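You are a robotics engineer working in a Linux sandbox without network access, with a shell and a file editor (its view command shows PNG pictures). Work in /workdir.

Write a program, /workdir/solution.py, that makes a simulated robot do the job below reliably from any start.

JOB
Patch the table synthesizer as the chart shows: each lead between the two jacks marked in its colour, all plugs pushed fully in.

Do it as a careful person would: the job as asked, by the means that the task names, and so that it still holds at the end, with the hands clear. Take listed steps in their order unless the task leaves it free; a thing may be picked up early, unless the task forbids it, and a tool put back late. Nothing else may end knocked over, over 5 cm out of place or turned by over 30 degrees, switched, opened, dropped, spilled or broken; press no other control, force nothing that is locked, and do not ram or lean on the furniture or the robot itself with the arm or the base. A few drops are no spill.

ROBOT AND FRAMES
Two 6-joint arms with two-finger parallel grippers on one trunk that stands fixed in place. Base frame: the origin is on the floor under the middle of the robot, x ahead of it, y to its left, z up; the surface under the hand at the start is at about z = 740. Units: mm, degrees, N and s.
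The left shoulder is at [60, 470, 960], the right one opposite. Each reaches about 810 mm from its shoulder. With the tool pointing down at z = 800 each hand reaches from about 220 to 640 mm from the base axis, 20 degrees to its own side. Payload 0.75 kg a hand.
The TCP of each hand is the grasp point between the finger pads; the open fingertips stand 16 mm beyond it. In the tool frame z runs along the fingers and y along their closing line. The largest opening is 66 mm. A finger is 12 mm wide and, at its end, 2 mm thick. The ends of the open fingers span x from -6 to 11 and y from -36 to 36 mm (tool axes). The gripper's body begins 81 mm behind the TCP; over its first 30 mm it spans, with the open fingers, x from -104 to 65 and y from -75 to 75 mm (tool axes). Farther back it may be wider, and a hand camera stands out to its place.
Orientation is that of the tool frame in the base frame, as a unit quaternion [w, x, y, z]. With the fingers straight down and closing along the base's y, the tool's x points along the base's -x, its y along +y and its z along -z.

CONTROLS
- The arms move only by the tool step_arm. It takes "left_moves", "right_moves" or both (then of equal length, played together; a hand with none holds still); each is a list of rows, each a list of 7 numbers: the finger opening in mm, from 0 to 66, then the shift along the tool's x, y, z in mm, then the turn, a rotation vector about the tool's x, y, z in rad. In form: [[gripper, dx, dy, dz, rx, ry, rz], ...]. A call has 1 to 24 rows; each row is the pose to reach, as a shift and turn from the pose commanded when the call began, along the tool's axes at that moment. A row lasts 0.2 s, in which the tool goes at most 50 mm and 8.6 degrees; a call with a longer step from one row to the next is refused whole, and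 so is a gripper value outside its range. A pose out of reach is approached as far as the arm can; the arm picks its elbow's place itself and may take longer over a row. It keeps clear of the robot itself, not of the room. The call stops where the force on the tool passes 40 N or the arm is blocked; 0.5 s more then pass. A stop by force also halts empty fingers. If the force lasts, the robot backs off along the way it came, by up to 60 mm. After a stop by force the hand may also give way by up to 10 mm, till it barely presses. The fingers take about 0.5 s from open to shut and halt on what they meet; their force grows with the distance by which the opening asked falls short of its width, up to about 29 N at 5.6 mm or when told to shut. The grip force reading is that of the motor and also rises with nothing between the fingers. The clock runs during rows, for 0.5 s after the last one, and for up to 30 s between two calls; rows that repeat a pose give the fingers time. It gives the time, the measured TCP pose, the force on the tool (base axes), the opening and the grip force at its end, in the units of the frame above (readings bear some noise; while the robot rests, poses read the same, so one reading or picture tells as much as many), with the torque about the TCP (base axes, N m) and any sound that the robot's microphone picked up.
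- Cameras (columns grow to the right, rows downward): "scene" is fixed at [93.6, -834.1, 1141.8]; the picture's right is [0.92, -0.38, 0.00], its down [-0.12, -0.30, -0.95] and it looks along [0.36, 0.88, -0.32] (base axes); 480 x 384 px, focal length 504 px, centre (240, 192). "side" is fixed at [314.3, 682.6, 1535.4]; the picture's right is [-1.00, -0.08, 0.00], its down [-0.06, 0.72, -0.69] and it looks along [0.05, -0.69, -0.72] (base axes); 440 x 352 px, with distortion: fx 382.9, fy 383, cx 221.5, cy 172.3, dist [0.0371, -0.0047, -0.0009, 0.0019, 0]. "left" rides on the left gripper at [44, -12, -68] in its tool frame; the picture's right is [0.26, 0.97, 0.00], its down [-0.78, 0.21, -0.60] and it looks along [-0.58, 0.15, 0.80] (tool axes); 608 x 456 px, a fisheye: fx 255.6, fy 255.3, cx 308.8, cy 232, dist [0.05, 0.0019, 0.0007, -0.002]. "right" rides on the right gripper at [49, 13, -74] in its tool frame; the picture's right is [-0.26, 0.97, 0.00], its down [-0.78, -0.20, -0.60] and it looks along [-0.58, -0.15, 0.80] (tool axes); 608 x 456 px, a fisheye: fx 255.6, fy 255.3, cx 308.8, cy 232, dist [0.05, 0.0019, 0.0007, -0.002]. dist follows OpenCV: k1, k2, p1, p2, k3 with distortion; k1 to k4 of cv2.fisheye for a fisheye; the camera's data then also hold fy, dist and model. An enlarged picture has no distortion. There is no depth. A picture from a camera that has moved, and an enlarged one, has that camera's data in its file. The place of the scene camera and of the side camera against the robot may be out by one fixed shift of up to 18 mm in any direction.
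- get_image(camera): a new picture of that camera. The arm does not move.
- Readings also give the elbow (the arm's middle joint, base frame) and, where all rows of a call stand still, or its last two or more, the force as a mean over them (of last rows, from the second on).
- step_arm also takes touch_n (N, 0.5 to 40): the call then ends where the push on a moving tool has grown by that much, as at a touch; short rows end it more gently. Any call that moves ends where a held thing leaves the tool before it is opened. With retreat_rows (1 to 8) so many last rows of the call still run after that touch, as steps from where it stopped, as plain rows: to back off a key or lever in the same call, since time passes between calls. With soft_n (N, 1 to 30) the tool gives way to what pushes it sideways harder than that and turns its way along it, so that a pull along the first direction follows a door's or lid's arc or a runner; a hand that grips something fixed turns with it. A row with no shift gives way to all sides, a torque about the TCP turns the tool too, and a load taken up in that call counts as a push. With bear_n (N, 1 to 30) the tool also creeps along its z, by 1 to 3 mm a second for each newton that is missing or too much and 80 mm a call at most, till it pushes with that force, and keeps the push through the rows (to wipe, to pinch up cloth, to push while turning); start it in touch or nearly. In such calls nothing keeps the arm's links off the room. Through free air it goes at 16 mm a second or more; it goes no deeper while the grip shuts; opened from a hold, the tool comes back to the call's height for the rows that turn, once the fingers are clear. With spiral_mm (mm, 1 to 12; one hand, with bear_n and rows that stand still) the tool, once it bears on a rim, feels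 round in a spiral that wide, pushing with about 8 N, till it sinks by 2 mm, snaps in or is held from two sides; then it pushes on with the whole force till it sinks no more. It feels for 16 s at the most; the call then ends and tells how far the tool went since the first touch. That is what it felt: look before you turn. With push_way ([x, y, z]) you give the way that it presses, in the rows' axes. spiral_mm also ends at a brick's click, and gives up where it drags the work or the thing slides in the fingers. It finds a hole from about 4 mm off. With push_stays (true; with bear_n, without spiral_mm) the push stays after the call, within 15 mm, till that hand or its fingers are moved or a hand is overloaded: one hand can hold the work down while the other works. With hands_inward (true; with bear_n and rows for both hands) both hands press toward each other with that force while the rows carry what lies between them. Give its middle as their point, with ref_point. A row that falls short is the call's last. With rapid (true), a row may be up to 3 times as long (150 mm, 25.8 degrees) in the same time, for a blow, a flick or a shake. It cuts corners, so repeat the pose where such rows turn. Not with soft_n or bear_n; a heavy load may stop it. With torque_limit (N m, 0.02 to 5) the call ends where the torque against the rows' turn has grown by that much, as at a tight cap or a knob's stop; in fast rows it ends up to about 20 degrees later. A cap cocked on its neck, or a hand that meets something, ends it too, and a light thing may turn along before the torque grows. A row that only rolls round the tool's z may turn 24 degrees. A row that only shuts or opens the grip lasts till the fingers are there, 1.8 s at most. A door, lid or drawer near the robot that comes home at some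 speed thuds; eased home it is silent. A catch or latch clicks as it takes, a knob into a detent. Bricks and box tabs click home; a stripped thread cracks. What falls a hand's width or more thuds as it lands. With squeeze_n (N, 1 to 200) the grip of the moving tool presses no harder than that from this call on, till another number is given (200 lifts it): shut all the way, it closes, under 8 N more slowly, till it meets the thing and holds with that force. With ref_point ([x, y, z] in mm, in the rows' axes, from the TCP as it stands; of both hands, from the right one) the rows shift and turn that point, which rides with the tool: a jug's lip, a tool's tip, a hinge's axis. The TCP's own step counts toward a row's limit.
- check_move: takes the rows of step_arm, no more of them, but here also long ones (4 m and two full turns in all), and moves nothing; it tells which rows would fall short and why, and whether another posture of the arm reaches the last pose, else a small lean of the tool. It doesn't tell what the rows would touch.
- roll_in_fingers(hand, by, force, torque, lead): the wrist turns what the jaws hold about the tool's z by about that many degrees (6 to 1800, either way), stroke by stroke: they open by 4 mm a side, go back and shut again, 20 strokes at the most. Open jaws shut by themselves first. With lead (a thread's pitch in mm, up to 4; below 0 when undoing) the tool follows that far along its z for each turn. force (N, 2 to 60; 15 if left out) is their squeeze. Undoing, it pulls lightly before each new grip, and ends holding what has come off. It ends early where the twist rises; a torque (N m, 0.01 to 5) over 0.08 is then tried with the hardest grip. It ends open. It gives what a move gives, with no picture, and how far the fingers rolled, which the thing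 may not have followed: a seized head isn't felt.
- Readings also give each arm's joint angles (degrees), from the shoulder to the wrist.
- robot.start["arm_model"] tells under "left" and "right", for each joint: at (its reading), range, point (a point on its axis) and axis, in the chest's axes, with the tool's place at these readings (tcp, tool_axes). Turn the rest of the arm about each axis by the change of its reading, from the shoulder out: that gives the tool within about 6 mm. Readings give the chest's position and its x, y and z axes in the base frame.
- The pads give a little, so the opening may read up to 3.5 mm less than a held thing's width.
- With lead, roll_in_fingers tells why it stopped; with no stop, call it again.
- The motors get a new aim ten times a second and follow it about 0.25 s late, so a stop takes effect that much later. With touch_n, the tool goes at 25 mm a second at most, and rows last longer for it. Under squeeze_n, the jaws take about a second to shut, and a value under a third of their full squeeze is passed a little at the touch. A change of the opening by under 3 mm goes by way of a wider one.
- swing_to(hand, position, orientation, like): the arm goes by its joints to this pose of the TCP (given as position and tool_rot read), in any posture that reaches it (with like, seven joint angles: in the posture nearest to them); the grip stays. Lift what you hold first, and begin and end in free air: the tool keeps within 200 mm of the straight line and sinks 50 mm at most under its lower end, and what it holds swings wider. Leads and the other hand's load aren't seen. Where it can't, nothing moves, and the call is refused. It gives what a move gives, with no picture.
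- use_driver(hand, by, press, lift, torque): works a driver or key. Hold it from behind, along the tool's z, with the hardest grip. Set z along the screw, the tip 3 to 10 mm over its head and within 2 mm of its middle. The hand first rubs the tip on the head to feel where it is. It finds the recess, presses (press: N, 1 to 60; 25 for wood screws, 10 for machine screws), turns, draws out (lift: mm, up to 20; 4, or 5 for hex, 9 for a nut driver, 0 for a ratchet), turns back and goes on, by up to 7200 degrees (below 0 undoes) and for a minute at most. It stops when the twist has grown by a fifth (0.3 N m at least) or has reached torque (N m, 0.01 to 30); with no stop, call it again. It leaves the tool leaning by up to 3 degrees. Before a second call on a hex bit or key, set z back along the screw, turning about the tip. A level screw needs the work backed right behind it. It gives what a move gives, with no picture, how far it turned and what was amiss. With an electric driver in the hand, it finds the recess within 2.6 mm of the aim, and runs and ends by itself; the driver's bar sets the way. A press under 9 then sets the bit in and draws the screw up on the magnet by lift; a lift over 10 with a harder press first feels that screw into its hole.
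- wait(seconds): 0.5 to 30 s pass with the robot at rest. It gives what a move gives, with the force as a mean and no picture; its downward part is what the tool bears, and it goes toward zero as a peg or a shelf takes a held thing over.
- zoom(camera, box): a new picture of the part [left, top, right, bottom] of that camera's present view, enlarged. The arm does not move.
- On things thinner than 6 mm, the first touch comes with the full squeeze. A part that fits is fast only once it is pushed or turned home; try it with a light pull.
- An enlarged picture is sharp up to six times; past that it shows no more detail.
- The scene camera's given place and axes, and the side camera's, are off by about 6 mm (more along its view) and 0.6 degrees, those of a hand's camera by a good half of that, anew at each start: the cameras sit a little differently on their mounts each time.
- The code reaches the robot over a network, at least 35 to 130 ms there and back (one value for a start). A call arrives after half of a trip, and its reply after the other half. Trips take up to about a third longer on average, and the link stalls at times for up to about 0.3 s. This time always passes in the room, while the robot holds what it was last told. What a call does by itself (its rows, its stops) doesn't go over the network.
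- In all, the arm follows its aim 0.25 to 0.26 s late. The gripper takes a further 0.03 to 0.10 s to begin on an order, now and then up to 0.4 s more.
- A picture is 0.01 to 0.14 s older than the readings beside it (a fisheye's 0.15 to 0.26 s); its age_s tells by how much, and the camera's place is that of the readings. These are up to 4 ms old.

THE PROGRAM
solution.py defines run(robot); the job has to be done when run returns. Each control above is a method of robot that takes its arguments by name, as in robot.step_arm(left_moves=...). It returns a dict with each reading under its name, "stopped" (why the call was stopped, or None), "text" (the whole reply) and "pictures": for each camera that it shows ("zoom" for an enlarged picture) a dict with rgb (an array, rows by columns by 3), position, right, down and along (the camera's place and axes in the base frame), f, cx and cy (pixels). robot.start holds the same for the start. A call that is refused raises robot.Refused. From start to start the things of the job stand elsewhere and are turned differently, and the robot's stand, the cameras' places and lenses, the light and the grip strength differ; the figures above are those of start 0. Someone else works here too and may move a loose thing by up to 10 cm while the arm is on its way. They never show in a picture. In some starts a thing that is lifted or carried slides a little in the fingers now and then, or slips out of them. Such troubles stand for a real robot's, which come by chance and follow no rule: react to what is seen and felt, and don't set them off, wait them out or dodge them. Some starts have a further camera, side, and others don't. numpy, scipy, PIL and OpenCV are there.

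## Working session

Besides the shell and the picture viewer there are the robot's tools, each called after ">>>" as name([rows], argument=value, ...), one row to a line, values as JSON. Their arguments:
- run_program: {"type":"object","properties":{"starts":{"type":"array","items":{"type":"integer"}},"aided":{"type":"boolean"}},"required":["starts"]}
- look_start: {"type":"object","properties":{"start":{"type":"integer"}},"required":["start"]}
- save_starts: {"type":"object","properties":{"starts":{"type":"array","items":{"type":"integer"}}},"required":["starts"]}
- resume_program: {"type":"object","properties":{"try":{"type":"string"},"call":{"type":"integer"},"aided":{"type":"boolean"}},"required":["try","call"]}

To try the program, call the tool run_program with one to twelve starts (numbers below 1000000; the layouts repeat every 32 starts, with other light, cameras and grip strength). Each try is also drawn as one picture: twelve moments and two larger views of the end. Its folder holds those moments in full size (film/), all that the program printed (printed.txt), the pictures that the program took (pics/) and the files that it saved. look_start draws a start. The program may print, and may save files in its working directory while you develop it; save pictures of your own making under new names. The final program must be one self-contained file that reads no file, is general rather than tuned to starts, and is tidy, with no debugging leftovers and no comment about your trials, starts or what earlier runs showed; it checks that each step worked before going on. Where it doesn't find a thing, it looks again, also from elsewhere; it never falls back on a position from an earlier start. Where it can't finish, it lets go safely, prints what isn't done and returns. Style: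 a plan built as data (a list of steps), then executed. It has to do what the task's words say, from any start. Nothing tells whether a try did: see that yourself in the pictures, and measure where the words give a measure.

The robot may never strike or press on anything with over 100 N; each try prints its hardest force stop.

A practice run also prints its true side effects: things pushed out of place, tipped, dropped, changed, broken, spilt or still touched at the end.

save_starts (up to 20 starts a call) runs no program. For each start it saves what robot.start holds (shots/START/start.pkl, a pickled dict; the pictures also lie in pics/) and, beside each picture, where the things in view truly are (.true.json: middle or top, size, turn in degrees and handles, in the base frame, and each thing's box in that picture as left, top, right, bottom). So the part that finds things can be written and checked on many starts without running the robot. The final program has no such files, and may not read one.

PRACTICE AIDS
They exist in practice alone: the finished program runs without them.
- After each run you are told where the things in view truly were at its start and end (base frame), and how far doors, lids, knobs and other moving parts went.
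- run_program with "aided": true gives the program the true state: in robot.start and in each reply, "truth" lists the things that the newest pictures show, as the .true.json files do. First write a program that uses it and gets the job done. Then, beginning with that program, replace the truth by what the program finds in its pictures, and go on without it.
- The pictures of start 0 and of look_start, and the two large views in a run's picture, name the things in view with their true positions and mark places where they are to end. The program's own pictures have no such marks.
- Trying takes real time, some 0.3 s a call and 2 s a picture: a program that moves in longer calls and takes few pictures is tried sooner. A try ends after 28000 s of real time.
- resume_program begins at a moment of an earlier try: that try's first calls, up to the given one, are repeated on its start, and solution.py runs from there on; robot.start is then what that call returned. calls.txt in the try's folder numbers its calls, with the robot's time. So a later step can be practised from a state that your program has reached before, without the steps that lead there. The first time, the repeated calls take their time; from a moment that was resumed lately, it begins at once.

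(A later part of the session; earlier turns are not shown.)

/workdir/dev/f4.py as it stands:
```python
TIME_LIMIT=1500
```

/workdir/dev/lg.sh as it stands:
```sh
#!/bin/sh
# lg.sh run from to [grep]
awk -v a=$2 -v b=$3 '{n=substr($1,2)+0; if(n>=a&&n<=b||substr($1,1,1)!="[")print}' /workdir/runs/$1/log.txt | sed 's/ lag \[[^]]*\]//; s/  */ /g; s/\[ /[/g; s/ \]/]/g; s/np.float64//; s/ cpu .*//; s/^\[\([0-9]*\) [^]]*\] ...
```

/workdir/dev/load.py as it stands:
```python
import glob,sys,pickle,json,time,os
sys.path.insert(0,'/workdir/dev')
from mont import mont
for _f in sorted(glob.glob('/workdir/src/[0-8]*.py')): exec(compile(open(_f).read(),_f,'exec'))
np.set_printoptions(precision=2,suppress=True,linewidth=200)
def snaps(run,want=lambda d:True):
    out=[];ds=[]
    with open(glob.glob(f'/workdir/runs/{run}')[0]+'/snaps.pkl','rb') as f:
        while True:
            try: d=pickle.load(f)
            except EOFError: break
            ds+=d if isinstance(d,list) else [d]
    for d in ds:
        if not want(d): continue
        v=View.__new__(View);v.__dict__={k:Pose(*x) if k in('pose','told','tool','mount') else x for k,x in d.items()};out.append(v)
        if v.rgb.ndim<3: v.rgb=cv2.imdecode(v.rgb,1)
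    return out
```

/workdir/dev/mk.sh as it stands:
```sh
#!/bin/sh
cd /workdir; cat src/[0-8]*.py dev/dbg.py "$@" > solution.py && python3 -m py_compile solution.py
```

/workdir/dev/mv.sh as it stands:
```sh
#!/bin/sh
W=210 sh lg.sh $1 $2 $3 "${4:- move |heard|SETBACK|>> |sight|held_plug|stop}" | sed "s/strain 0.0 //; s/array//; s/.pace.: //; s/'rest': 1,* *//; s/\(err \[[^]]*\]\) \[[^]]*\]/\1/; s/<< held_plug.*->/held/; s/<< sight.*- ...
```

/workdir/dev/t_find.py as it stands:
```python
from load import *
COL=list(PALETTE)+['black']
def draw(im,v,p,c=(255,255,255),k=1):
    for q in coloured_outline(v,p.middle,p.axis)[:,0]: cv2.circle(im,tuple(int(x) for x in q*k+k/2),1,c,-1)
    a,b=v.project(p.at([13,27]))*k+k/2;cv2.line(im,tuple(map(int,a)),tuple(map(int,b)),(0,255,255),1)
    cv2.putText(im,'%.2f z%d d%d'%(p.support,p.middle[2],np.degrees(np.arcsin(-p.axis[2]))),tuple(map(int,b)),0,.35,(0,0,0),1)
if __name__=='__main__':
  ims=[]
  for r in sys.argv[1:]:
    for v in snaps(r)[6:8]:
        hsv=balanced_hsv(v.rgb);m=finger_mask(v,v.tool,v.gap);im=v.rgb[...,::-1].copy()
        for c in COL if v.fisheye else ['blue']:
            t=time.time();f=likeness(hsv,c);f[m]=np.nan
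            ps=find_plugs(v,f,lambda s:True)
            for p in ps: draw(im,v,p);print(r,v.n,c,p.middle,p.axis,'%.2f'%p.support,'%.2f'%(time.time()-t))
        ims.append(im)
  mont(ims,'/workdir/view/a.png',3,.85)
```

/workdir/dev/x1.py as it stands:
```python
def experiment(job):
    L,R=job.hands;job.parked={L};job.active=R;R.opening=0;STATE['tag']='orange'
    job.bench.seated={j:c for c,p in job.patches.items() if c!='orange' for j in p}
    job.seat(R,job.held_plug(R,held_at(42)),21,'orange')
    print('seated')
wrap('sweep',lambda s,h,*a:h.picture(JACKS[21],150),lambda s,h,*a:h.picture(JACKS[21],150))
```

```bash
cd /workdir/dev && python3 show.py 034_start379 247 252 034_start397 181 186 034_start389 599 611;  W=200 sh lg.sh 034_start379 245 248 grasp;  W=200 sh lg.sh 034_start397 179 182 grasp; sh mv.sh 034_start389 594 604 " move |sight|pick|grasp" | cut -c1-130
```

```text
245 << grasp [l, Plug([22.9 223. -43.3] [-0.72 0.55 -0.42] th-120 s0.91)] -> [7.8, Pose([24. 222. -32.] z[0.21 -0.18 -0.96])]
245 << grasp [r, Plug([22.9 223. -43.3] [-0.72 0.55 -0.42] th-120 s0.91)] -> [inf, None]
245 << grasp [l, Plug([22.9 223. -43.3] [-0.72 0.55 -0.42] th-120 s0.91)] -> [7.8, Pose([24. 222. -32.] z[0.21 -0.18 -0.96])]
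247 << grasp [l, Plug([21.8 222.7 -44.2] [-0.74 0.58 -0.34] th-115 s0.91)] -> [3.1, Pose([25. 223. -33.] z[0.05 -0.27 -0.96])]
179 << grasp [l, Plug([26.9 214.3 -44.1] [-0.79 0.48 -0.39] th-116 s0.90)] -> [5.0, Pose([28. 214. -33.] z[0.05 -0.4 -0.91])]
179 << grasp [r, Plug([26.9 214.3 -44.1] [-0.79 0.48 -0.39] th-116 s0.90)] -> [inf, None]
179 << grasp [l, Plug([26.9 214.3 -44.1] [-0.79 0.48 -0.39] th-116 s0.90)] -> [5.0, Pose([28. 214. -33.] z[0.05 -0.4 -0.91])]
181 << grasp [l, Plug([26.5 214.7 -44.8] [-0.8 0.51 -0.33] th-112 s0.87)] -> [3.6, Pose([31. 217. -34.] z[0.05 -0.27 -0.96])]
595 r move [35 -225 135] err [0.3 0.4 0.2] F [1.2, 0.2, 2.3] gap 66 0.0 {opening: 66}
597 << grasp [l, Plug([49 -216 -43] [-0.76 -0.48 -0.43] th-119 s0.95)] -> [inf, None]
597 << grasp [r, Plug([49 -216 -43] [-0.76 -0.48 -0.43] th-119 s0.95)] -> [3.4, Pose([52 -216 -32] z[0.05 0.27 -0.96])]
597 >> pick [r, Plug([49 -216 -43] [-0.76 -0.48 -0.43] th-119 s0.95), orange]
597 << grasp [r, Plug([49 -216 -43] [-0.76 -0.48 -0.43] th-119 s0.95)] -> [3.4, Pose([52 -216 -32] z[0.05 0.27 -0.96])]
598 r move [47 -221 -12] err [-1.5 2.3 0.4] F [1.0, 0.5, 2.0] gap 31 0.0 {opening: 32}
599 sight Plug([49 -215 -45] [-0.8 -0.53 -0.3] th-110 s0.88)
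599 << grasp [r, Plug([49 -215 -45] [-0.8 -0.53 -0.3] th-110 s0.88)] -> [3.5, Pose([54 -217 -35] z[0.05 0.27 -0.96])]
600 r move [49 -220 -28] err [-1.1 0.4 0.6] F [-2.9, -2.4, 1.7] gap 21 0.1 {opening: 21, 12}
601 r move [52 -215 -46] err [0.3 1.2 -0.3] F [-3.5, -1.4, 2.1] gap 21 0.0 {8, push: ([0., 0., 0.])}
602 r move [53 -214 -46] err [0. 0. 0.] F [-0.4, -0.4, 1.2] gap 10 32 {opening: 0, squeeze_n: 200}
603 r move [52 -216 -13] err [-0.7 0.2 -2.2] F [2.5, 1.5, -3.3] gap 10 33 {20}
603 << pick [r, Plug([49 -216 -43] [-0.76 -0.48 -0.43] th-119 s0.95), orange] -> Plug([4.3 0. 10] [0.99 0. 0.1] th84 s0.00)
604 r move [64 -193 102] err [0.7 -0.8 -0.3] F [0.7, -0.2, 2.6] gap 10 33 {32}
```

View /workdir/view/a.png

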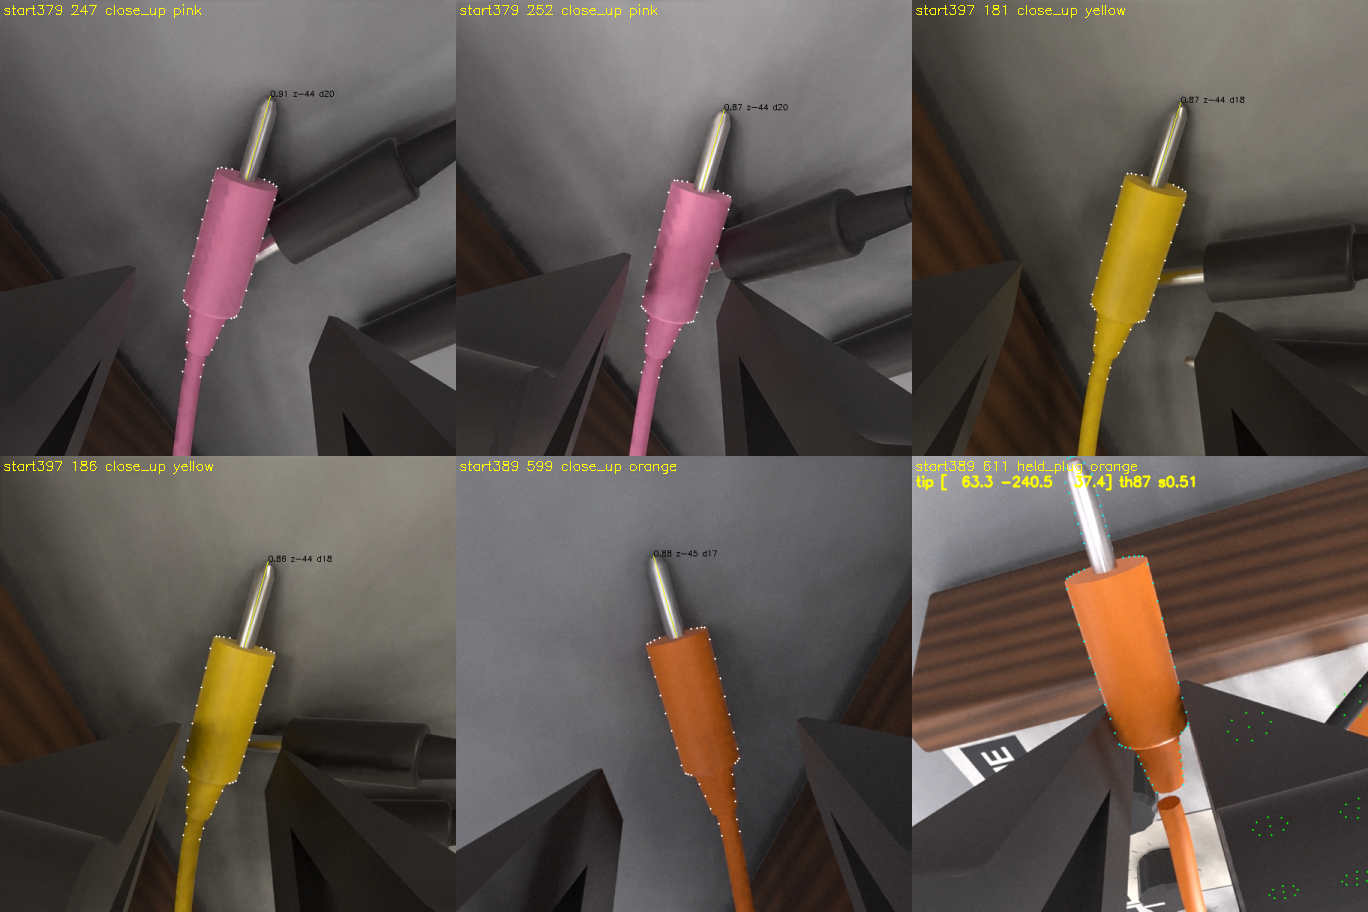

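```bash
cd /workdir && sh dev/mk.sh dev/f4.py dev/res.py dev/x1.py
```

```text
(no output)
```

>>> resume_program(try="031_start347", call=712, aided=true)

```text
start 347: the program ran to its end; ended at 937 s after 73 calls; force stops 0; side effects: synth tone knob was changed; picture: runs/035_start347/film.png
truly, at the start (base frame, mm): red patch lead middle [462.0, -426.0, 743.0]; red plug middle [452.0, -330.0, 746.0], turned 123.0 degrees; red plug middle [490.0, -334.0, 746.0], turned 15.0 degrees; yellow patch lead middle [464.0, 293.0, 743.0]; yellow plug middle [444.0, 199.0, 746.0], turned 32.0 degrees; yellow plug middle [481.0, 198.0, 746.0], turned 132.0 degrees; pink patch lead middle [685.0, 238.0, 743.0]; pink plug middle [640.0, 152.0, 746.0], turned -1.0 degrees; pink plug middle [676.0, 142.0, 746.0], turned 145.0 degrees; green patch lead middle [347.0, -411.0, 743.0]; green plug middle [351.0, -313.0, 746.0], turned 7.0 degrees; green plug middle [388.0, -322.0, 746.0], turned 155.0 degrees; purple patch lead middle [671.0, -460.0, 743.0]; purple plug middle [639.0, -369.0, 746.0], turned 164.0 degrees; purple plug middle [677.0, -363.0, 746.0], turned 29.0 degrees; blue patch lead middle [390.0, 254.0, 743.0]
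truly, at the end (base frame, mm): red patch lead middle [576.0, 3.0, 830.0]; red plug middle [541.0, 55.0, 807.0], turned 10.0 degrees; red plug middle [527.0, -56.0, 807.0], turned 19.0 degrees; yellow patch lead middle [540.0, -29.0, 840.0]; yellow plug middle [509.0, 59.0, 807.0], turned 144.0 degrees; yellow plug middle [519.0, -112.0, 807.0], turned -74.0 degrees; pink patch lead middle [488.0, 41.0, 892.0]; pink plug middle [502.0, 3.0, 807.0], turned 177.0 degrees; pink plug middle [446.0, 67.0, 807.0], turned -74.0 degrees; green patch lead middle [503.0, -27.0, 884.0]; green plug middle [495.0, -52.0, 807.0], turned -6.0 degrees; green plug middle [470.0, 7.0, 807.0], turned 51.0 degrees; purple patch lead middle [483.0, -68.0, 857.0]; purple plug middle [480.0, -163.0, 807.0], turned -3.0 degrees; purple plug middle [439.0, 11.0, 807.0], turned -145.0 degrees; blue patch lead middle [507.0, -87.0, 844.0]
73 seated
```

```bash
cd /workdir/dev && sh mv.sh 035_start347 12 22 | cut -c1-100;  sh mv.sh 035_start347 56 80 | cut -c1-100; cat ../src/10_geometry.py ../src/12_search.py ../src/15_outline.py; sed -n 40,140p ../src/20_panel.py; cat ../src/35_chart.py
```

```text
12 r move [20 -139 22] err [0.2 0. -0.8] F [-4.1, -2.5, 4.2] gap 10 24 {3, push: ([0.17, 0.3 , -2.74
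13 r move [20 -139 15] err [-0.4 -0. 3.1] F [-1.3, 1.2, 14] gap 10 25 {3, push: ([0, 0, -10])}
14 r move [20 -139 14] err [-0. 0.2 2.4] F [-2.1, -2.3, 17] gap 10 25 {3, push: ([0, 0, -16])}
15 r move [20 -139 14] err [0. -0. 0.2] F [-3.6, -0.8, 4.4] gap 10 25 {push: ([-0., -0., -2.])}
16 r move [20 -139 14] err [0. 0. 0.] F [-0.7, 0.2, -0.9] gap 20 0.1 {opening: 21}
17 r move [19 -140 14] err [-0.3 -0.5 -1.9] F [1.4, 1.0, -3.0] gap 20 0.1 {3}
18 r move [19 -140 14] err [0. 0. 0.] F [4.5, 3.0, -0.5] gap 10 24 {opening: 0, squeeze_n: 200}
19 r move [19 -139 14] err [-0.1 0.3 1.6] F [-2.5, -1.0, 16] gap 10 25 {3, push: ([0, 0, -10])}
20 r move [20 -139 13] err [0.1 0.4 1.2] F [-4.1, -1.1, 19] gap 10 25 {3, push: ([0, 0, -16])}
21 r move [19 -139 15] err [-0.7 -0.4 -4.5] F [6.4, 3.0, -10] gap 10 24 {3, push: ([0., 0., 2.]), sq
22 r move [19 -139 19] err [-0.8 -0. -2.1] F [-1.5, 0.4, -6.1] gap 10 24 {3, push: ([0., 0., 6.]), s
57 r move [33 -133 31] err [-0.4 -0.5 -1.1] F [0.5, 0.7, 1.9] gap 10 24 {12}
58 r move [9.4 -157 27] err [-0.4 -0.5 -0.2] F [2.6, 3.9, -1.0] gap 10 25 {4, push: ([-0. , -0. , -1
59 r move [9.3 -157 59] err [-0.5 -0.2 -0.1] F [0.6, -0.8, -2.4] gap 10 25 {12}
61 r move [20 -140 34] err [0.1 -0.8 -0.6] F [-3.6, -2.4, 1.0] gap 10 25 {15, }
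63 held Plug([6.6 -0.1 7.7] [0.69 -0.01 0.72] th44 s0.61)
64 r move [21 -140 30] err [0.3 -0.6 0.8] F [-2.1, -3.3, 1.3] gap 10 25 {3}
65 r move [20 -139 25] err [0.1 0.1 -1.] F [1.5, 0.9, 2.0] gap 10 25 {3, push: ([-0., -0., -2.])}
66 r move [21 -140 24] err [0.2 -0.1 -0.1] F [-1.2, 0.4, 3.5] gap 10 25 {3, push: ([-0.26, -0.22, -2
67 TEXT heard: snap
67 r move [21 -139 13] err [0.2 -0. -0.2] F [-0.7, 1.7, 10] gap 10 24 {3, push: ([0, 0, -10])}
68 r move [21 -140 13] err [0.1 -0.1 -0.1] F [-1.1, -1.6, 6.6] gap 10 25 {3, push: ([3, 3, -15])}
69 r move [20 -140 12] err [0. -0.1 -0.3] F [3.8, 5.1, 13] gap 10 25 {3, push: ([-3, -3, -15])}
70 r move [20 -140 12] err [-0.2 -0.1 -0.3] F [4.9, 3.1, 12] gap 10 25 {3, push: ([0, 0, -21])}
71 r move [20 -140 13] err [0.1 0. 0.1] F [0.2, 1.0, 3.8] gap 10 24 {push: ([-0., -0., -4.])}
72 r move [20 -140 12] err [0. 0. 0.] F [1.6, 2.4, -1.2] gap 20 0.1 {opening: 21}
73 r move [-41 -140 106] err [1.1 1.4 -0.9] F [0.3, -0.5, -3.6] gap 20 0.0 {25}
# ---------------------------------------------------------------- geometry

UP = np.array([0.0, 0.0, 1.0])


def unit(v):
    v = np.asarray(v, float)
    return v / (np.linalg.norm(v, axis=-1, keepdims=True) + 1e-12)


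def norm(v):
    return np.linalg.norm(v, axis=-1)


def skew(v):
    """Cross-product matrices of one vector or of many."""
    v = np.asarray(v, float)
    m = np.zeros(v.shape + (3,))
    m[..., 2, 1], m[..., 0, 2], m[..., 1, 0] = v[..., 0], v[..., 1], v[..., 2]
    return m - np.swapaxes(m, -1, -2)


def turn(vector):
    """The rotation matrix of a rotation vector."""
    return cv2.Rodrigues(np.array(vector, float))[0]


def about_y(angle):
    c, s = np.cos(angle), np.sin(angle)
    return np.array([[c, 0, s], [0, 1, 0], [-s, 0, c]])


def about_z(angle):
    c, s = np.cos(angle), np.sin(angle)
    return np.array([[c, -s, 0], [s, c, 0], [0, 0, 1]])


def turn_vector(matrix):
    return Rotation.from_matrix(matrix).as_rotvec()


def angle_between(a, b):
    return np.degrees(np.arccos(np.clip(np.sum(unit(a) * unit(b), -1), -1, 1)))


def heading(degrees):
    return np.array([np.cos(np.radians(degrees)), np.sin(np.radians(degrees)), 0.0])


class Pose:
    """A rigid placement: axes (as columns) and origin."""

    def __init__(self, axes=np.eye(3), origin=(0, 0, 0)):
        self.R = np.array(axes, float)
        self.p = np.array(origin, float)

    def __matmul__(self, other):
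        return Pose(self.R @ other.R, self.R @ other.p + self.p)

    def __call__(self, points):
        return np.asarray(points, float) @ self.R.T + self.p

    def inverse(self):
        return Pose(self.R.T, -self.R.T @ self.p)

    def shifted(self, by):
        return Pose(self.R, self.p + by)

    def nudged(self, twist):
        """Shifted by twist[:3] and turned about its own origin by twist[3:]."""
        return Pose(turn(twist[3:]) @ self.R, self.p + twist[:3])

    def twist_to(self, other):
        return np.r_[other.p - self.p, turn_vector(other.R @ self.R.T)]


class View:
    """A picture, its lens and the pose of its camera."""

    def __init__(self, picture, pose=None):
        self.rgb = picture["rgb"]
        self.focal = np.array([picture["f"], picture.get("fy", picture["f"])])
        self.centre = np.array([picture["cx"], picture["cy"]]) - 0.5
        self.fisheye = picture.get("model") == "fisheye"
        self.dist = picture.get("dist", np.zeros(4))
        axes = np.column_stack([picture["right"], picture["down"], picture["along"]])
        self.told = Pose(Rotation.from_matrix(axes).as_matrix(), picture["position"])
        self.pose = pose or self.told

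    def _bend(self, t):
        k, t2 = self.dist, t * t
        if self.fisheye:
            return 1 + t2 * (k[0] + t2 * (k[1] + t2 * (k[2] + t2 * k[3])))
        return 1 + t2 * (k[0] + t2 * k[1])

    def project(self, points):
        d = (np.asarray(points, float) - self.pose.p) @ self.pose.R
        r = np.hypot(d[..., 0], d[..., 1]) + 1e-9
        t = np.minimum(np.arctan2(r, d[..., 2]), 1.5)
        if not self.fisheye:
            t = np.minimum(np.tan(t), 3)
        return self.centre + self.focal * d[..., :2] * (t * self._bend(t) / r)[..., None]

    def bearings(self, pixels):
        """Unit rays through these pixels, in the camera's axes."""
        n = (np.asarray(pixels, float) - self.centre) / self.focal
        t = r = norm(n)[..., None] + 1e-9
        for _ in range(6):
            t = r / self._bend(t)
        if not self.fisheye:
            t = np.arctan(t)
        return np.concatenate([n / r * np.sin(t), np.cos(t)], -1)

    def on_level(self, pixels, z):
        """Where the rays through these pixels meet the level z."""
        rays = self.bearings(pixels) @ self.pose.R.T
        return self.pose.p + rays * (z - self.pose.p[2]) / np.minimum(rays[..., 2:], -1e-3)

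    def shows(self, pixels, margin=2):
        size = np.array(self.rgb.shape[1::-1])
        inside = np.all((pixels >= margin) & (pixels <= size - 1 - margin), -1)
        if self.fisheye:
            inside &= norm(pixels - self.centre) < 0.49 * size[0] - margin
        return inside


def sample(image, pixels):
    """The image's values at any array of pixel positions."""
    pixels = np.asarray(pixels, np.float32)
    flat = pixels.reshape(-1, pixels.shape[-2] if pixels.ndim > 1 else 1, 2)
    out = cv2.remap(image, flat, None, cv2.INTER_LINEAR, borderMode=cv2.BORDER_REPLICATE)
    return out.reshape(pixels.shape[:-1] + image.shape[2:])


def level_grid(x_range, y_range, z, step):
    xs, ys = np.arange(*x_range, step), np.arange(*y_range, step)
    return np.stack(np.broadcast_arrays(xs[:, None], ys[None], float(z)), -1)


def peaks(score, floor, spacing):
    """Local maxima of a score map as (row, column) to a fraction of a cell, and their scores."""
    top = (score == cv2.dilate(score, np.ones((spacing, spacing)))) & (score > floor)
    top[[0, -1]] = top[:, [0, -1]] = False
    r, c = np.nonzero(top)

    def vertex(before, after):
        return 0.5 * (after - before) / np.maximum(2 * score[r, c] - before - after, 1e-6)

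    return np.column_stack([r + vertex(score[r - 1, c], score[r + 1, c]),
                            c + vertex(score[r, c - 1], score[r, c + 1])]), score[r, c]


def scatter(mean, spread, count):
    return mean + spread * np.random.default_rng(1).normal(size=(count, len(mean)))


def evolve(score, guesses, tolerances, brood):
    """Breeds guesses toward the best score(guesses, tolerance) as the tolerance shrinks."""
    rng = np.random.default_rng(0)
    for stage, tolerance in enumerate(tolerances):
        scores = score(guesses, tolerance)
        best = guesses[np.argsort(-scores)[:brood // (stage + 3)]]
        a, b, c = best[rng.integers(len(best), size=(3, brood))]
        guesses = np.r_[best, a + (b - c) * rng.uniform(0.1, 0.8, (brood, 1))]
    return best[:4].mean(0), scores.max()


def slopes_of(function, values, steps):
    """How the function's outputs change with each of the values."""
    base = function(values)
    return np.stack([(function(values + step) - base) / step.sum() for step in np.diag(steps)], -1)


def contrast(field, pairs, tolerance):
    """How much higher the field is so many mm inside each outline than outside it. NaN is unseen.

    An outline is made of pairs of pixels: a point on it and one that lies 1 mm outside.
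    """
    points, outward = pairs[..., 0, :], (pairs[..., 1, :] - pairs[..., 0, :]) * tolerance
    return np.nan_to_num(sample(field, points - outward) - sample(field, points + outward), nan=0.2).mean(-1)


def find_edges(field, pairs, reach):
    """How far outward of each point (in pixels) the field drops most, and by how much."""
    shape, pairs = pairs.shape[:-2], pairs.reshape(-1, 2, 2)
    outward = pairs[:, 1] - pairs[:, 0]
    step = np.maximum(0.5, norm(outward) * reach / 10)[:, None]
    places = np.arange(-15, 16)
    profile = sample(field, pairs[:, :1] + unit(outward)[:, None] * (step * places)[..., None])
    drop = np.nan_to_num(profile[:, :-6] + profile[:, 1:-5] + profile[:, 2:-4]
                         - profile[:, 4:-2] - profile[:, 5:-1] - profile[:, 6:]) / 3
    offsets, rows = step * places[3:-3], np.arange(len(pairs))
    nearness = np.exp(-0.7 * (offsets / (1 + reach * norm(outward)[:, None])) ** 2)
    best = 1 + np.argmax((drop * nearness)[:, 1:-1], 1)
    before, top, after = drop[rows, best - 1], drop[rows, best], drop[rows, best + 1]
    vertex = np.clip(0.5 * (after - before) / np.maximum(2 * top - before - after, 1e-4), -1, 1)
    return (offsets[rows, best] + vertex * step[:, 0]).reshape(shape), top.reshape(shape)


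def fit_outline(outline, field, starts, spread, reaches):
    """From each start, fits values so that outline(values) lies on the field's edges."""
    information, values = np.diag(1 / np.square(spread)), starts
    for reach in reaches:
        pairs = outline(values)
        outward = pairs[..., 1, :] - pairs[..., 0, :]
        offsets, drops = find_edges(field, pairs, reach)
        slopes = slopes_of(lambda v: np.sum(outline(v)[..., 0, :] * unit(outward), -1), values, np.multiply(spread, 1e-3))
        weights = np.clip(3 * drops - 0.4, 0, 1) / (0.5 + (norm(outward) * reach / 5) ** 2 + offsets ** 2)
        weighted = np.swapaxes(slopes * weights[..., None], -1, -2)
        pull = weighted @ offsets[..., None] + information @ (starts - values)[..., None]
        values = values + np.linalg.solve(information + weighted @ slopes, pull)[..., 0]
    return values


    flat[::2, ::2] += 4  # keeps blank areas from matching by chance
    template = ring_template(step, (2, 3.9, 6.3, 8), (0.5, 0.7, 0, 1), 0.5)
    score = cv2.matchTemplate(flat, template, cv2.TM_CCOEFF_NORMED)
    cells, scores = peaks(score, 0.55, int(9 / step))
    points = grid[0, 0] + np.c_[(cells + len(template) // 2) * step, np.zeros(len(cells))]
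    whole = view.shows(view.project(points[:, None] + [7 * heading(a) for a in range(0, 360, 60)])).all(1)
    return unit(view.pose.inverse()(points[whole])), scores[whole]


def bearing_model(camera, points):
    """Bearings of the points from the camera, and how they change as the camera is nudged."""
    offsets = points - camera.p
    rays = unit(offsets)
    across = (np.eye(3) - rays[:, :, None] * rays[:, None]) / norm(offsets)[:, None, None]
    return rays @ camera.R, camera.R.T @ np.concatenate([-across, skew(rays)], 2)


def fit_camera(camera, guess, information, points, bearings, noise, rounds):
    """The camera pose that best explains the bearings, its covariance and its squared misfit."""
    for _ in range(rounds):
        expected, slopes = bearing_model(camera, points)
        misfit = (bearings - expected) / noise
        weights = 1 / (1 + norm(misfit) ** 2 / 9)
        rows = slopes.reshape(-1, 6) / noise
        weighted = rows.T * np.repeat(weights, 3)
        covariance = np.linalg.inv(information + weighted @ rows)
        camera = camera.nudged(covariance @ (weighted @ misfit.ravel() + information @ camera.twist_to(guess)))
    off = camera.twist_to(guess)
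    misfit = norm(bearings - bearing_model(camera, points)[0]) / noise
    return camera, covariance, off @ information @ off + np.sum(np.minimum(misfit ** 2, 25))


def match_lattice(points, bearings, scores, guess, covariance, noise=0.004):
    """Pairs seen marks with lattice points, growing from single pairs outward.

    Gives the best camera pose, its pairs (point, mark) and its lead over the next best reading.
    """
    information = np.linalg.inv(covariance)

    def gates(camera, spread):
        expected, slopes = bearing_model(camera, points)
        spreads = slopes @ spread @ np.swapaxes(slopes, 1, 2) + noise ** 2 * np.eye(3)
        offs = bearings[None] - expected[:, None]
        spreads = spreads + 0.01 * expected[:, :, None] * expected[:, None]
        return np.sum(offs @ np.linalg.inv(spreads) * offs, -1), np.log(np.linalg.det(spreads))

    first = gates(guess, covariance)[0]
    readings, tried = [(0.0, guess, [])], set()
    for mark in np.argsort(-scores * (first.min(0) < 20))[:3]:
        for point in np.nonzero(first[:, mark] < 20)[0]:
            if (point, mark) in tried:
                continue
            pairs, camera = [(point, mark)], guess
            while True:
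                used, marks = np.transpose(pairs)
                camera, spread, misfit = fit_camera(camera, guess, information, points[used], bearings[marks],
                                                    noise * (4 if len(pairs) == 1 else 1), 4 if len(pairs) < 4 else 2)
                distance, size = gates(camera, spread)
                distance[used] = distance[:, marks] = np.inf
                cost = np.where(distance < 16, distance + size[:, None] - 15 * scores, np.inf)
                if not np.isfinite(cost.min()):
                    break
                pairs.append(np.unravel_index(np.argmin(cost), cost.shape))
            tried.update(pairs)
            readings.append((np.sum(24 * scores[marks] - 8) - misfit, camera, pairs))
    readings.sort(key=lambda reading: -reading[0])
    worth, camera, pairs = readings[0]
    rivals = [other[0] for other in readings[1:] if len(set(other[2]) & set(pairs)) <= len(pairs) // 2]
    return camera, pairs, worth - max(rivals + [0])


def identify_jacks(view, covariance, jacks):
    """The camera's rough pose, those of these jacks that it sees, and their bearings; None where that is unclear."""
    view = copy.copy(view)
    doubt = np.sqrt(covariance[0, 0] + covariance[1, 1] + view.pose.p[2] ** 2 * (covariance[3, 3] + covariance[4, 4]))
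    bearings, scores = find_rings(view, min(10 + 3 * doubt, 220), 0.8)
    needed = 1 if doubt < 4 else 3 if doubt < 30 else 6
    if len(scores) < needed:
        return None
    view.pose, pairs, lead = match_lattice(jacks if doubt < 30 else JACKS, bearings, scores, view.pose, covariance)
    if len(pairs) < needed or lead < 5:
        return None
    bearings, scores = find_rings(view, 60, 0.5)
    spots = view.on_level(view.project(view.pose(bearings)), 0)[:, None]
    strays = (scores > 0.75) & (norm(spots - JACKS).min(1) > 4)
    neighbours = np.concatenate([JACKS + sign * (JACKS[0] - JACKS[jack]) for jack in (1, ROWS) for sign in (1, -1)])
    miscounted = np.any(norm(spots[strays] - neighbours) < 3)
    scores = scores * (norm(spots - jacks).min(1) < 2.5)
    good = scores > np.clip(np.sort(np.r_[0, 0, 0, 0, scores])[-4] - 0.01, 0, 0.7)
    if miscounted or good.sum() < max(min(needed, 2), strays.sum()):
        return None
    return view.pose, jacks[norm(spots - jacks).argmin(1)[good]], bearings[good]


# ---------------------------------------------------------------- the chart
# It is an enlarged drawing of the panel and leans on a stand behind the synthesizer.

CHART_MARKS = 1.16 * np.r_[JACKS, KNOBS]
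CHART_STAND = Pose(turn([0, -np.pi / 3, 0]), [315, 0, 51])
CHART_BOX = np.array([[-125, -220, -120], [170, 220, 4]])
# Each ink's red, green and blue as parts of the paper's.
INKS = {"red": (0.85, 0.27, 0.26), "orange": (1.1, 0.59, 0.2), "yellow": (1.06, 0.92, 0.16), "green": (0.26, 0.7, 0.37),
        "blue": (0.24, 0.42, 0.88), "purple": (0.54, 0.33, 0.8), "pink": (1.08, 0.68, 0.9), "black": (0.23, 0.22, 0.24)}


def find_discs(view, stand):
    """Bearings and roundness of all marks that would be round on a chart standing about there."""
    grid = stand(level_grid((-220, 220), (-360, 360), 0, 1))
    ink = cv2.GaussianBlur(sample(view.rgb.min(2), view.project(grid)), (0, 0), 0.6)
    paper = cv2.dilate(ink, np.ones((27, 27)))
    discs = np.zeros((0, 3))
    for level in (0.6, 0.75):
        for outline in cv2.findContours(np.uint8(ink < level * paper), cv2.RETR_LIST, cv2.CHAIN_APPROX_NONE)[0]:
            area = -cv2.contourArea(outline, True)
            middle, reach = cv2.minEnclosingCircle(outline)
            if max(80, 0.65 * np.pi * reach ** 2) < area < 500 and np.all(norm(discs[:, :2] - middle) > 9):
                discs = np.r_[discs, [[*outline[:, 0].mean(0), area / (np.pi * reach ** 2)]]]
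    return unit(view.pose.inverse()(stand((discs - [360, 220, 0])[:, [1, 0, 2]] * [1, 1, 0]))), discs[:, 2]


def locate_chart(view, stand):
    """The pose of the chart if it is found near this one."""
    bearings, roundness = find_discs(view, stand)
    if len(bearings) < 12:
        return None
    guess = stand.inverse() @ view.pose
    spread = np.array([60, 80, 4, 0.01, 0.03, 0.25])
    slopes = spread * slopes_of(lambda twist: guess.twist_to(stand.nudged(twist).inverse() @ view.pose),
                                np.zeros(6), spread * 1e-3)
    camera, pairs, lead = match_lattice(CHART_MARKS, bearings, roundness, guess,
                                        slopes @ slopes.T + np.diag(np.repeat([25, 0.04], 3) ** 2))
    return view.pose @ camera.inverse() if len(pairs) >= 14 and lead > 10 else None


def ink_misfits(view, chart, hidden):
    """For each jack, how unlike each colour its mark is, and last how unlike an empty ring. NaN is unseen."""
    def shades(radius):
        circle = np.array([radius * heading(a) for a in range(0, 360, 20)])
        return np.median(sample(view.rgb, view.project(chart(CHART_MARKS[:len(JACKS), None] + circle))), 1) / 255

    middle, paper = shades(3), np.maximum(shades(11), shades(13))
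    rim = np.min([shades(radius).mean(1) for radius in (5, 6, 7)], 0)
    glare = np.where(paper.min(1, keepdims=True) > 0.96, np.linspace(1, 2.6, 12), np.linspace(0.9, 1.25, 12))
    expected = np.minimum(paper[:, None, None] * glare[:, None, :, None] * np.array(list(INKS.values()))[:, None], 1)
    ringed = np.clip(1.5 * (middle.mean(1) - rim) / paper.mean(1) - 0.06, 0, 0.3)
    misfits = np.c_[norm(expected - middle[:, None, None]).min(2) / paper.mean(1, keepdims=True) + ringed[:, None], 0.6 - 2 * ringed]
    pixels = view.project(chart(CHART_MARKS[:len(JACKS)]))
    return np.where((view.shows(pixels, 10) & (sample(np.uint8(hidden), pixels) == 0))[:, None], misfits, np.nan)


def patches_from(misfits):
    """The two jacks of each colour that suit these misfits best; None unless the reading is clear."""
    kinds = np.minimum(np.arange(len(JACKS)) // 2, len(INKS))
    jacks, slots = linear_sum_assignment(misfits[:, kinds])
    if np.any(misfits[jacks, kinds[slots]] > np.minimum(misfits.min(1) + 0.05, 0.4)):
        return None
    return {colour: tuple(jacks[kinds[slots] == kind]) for kind, colour in enumerate(INKS)}
```

```bash
cd /workdir && sh dev/mk.sh dev/f4.py && cp -r src old/src12
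```

```text
(no output)
```

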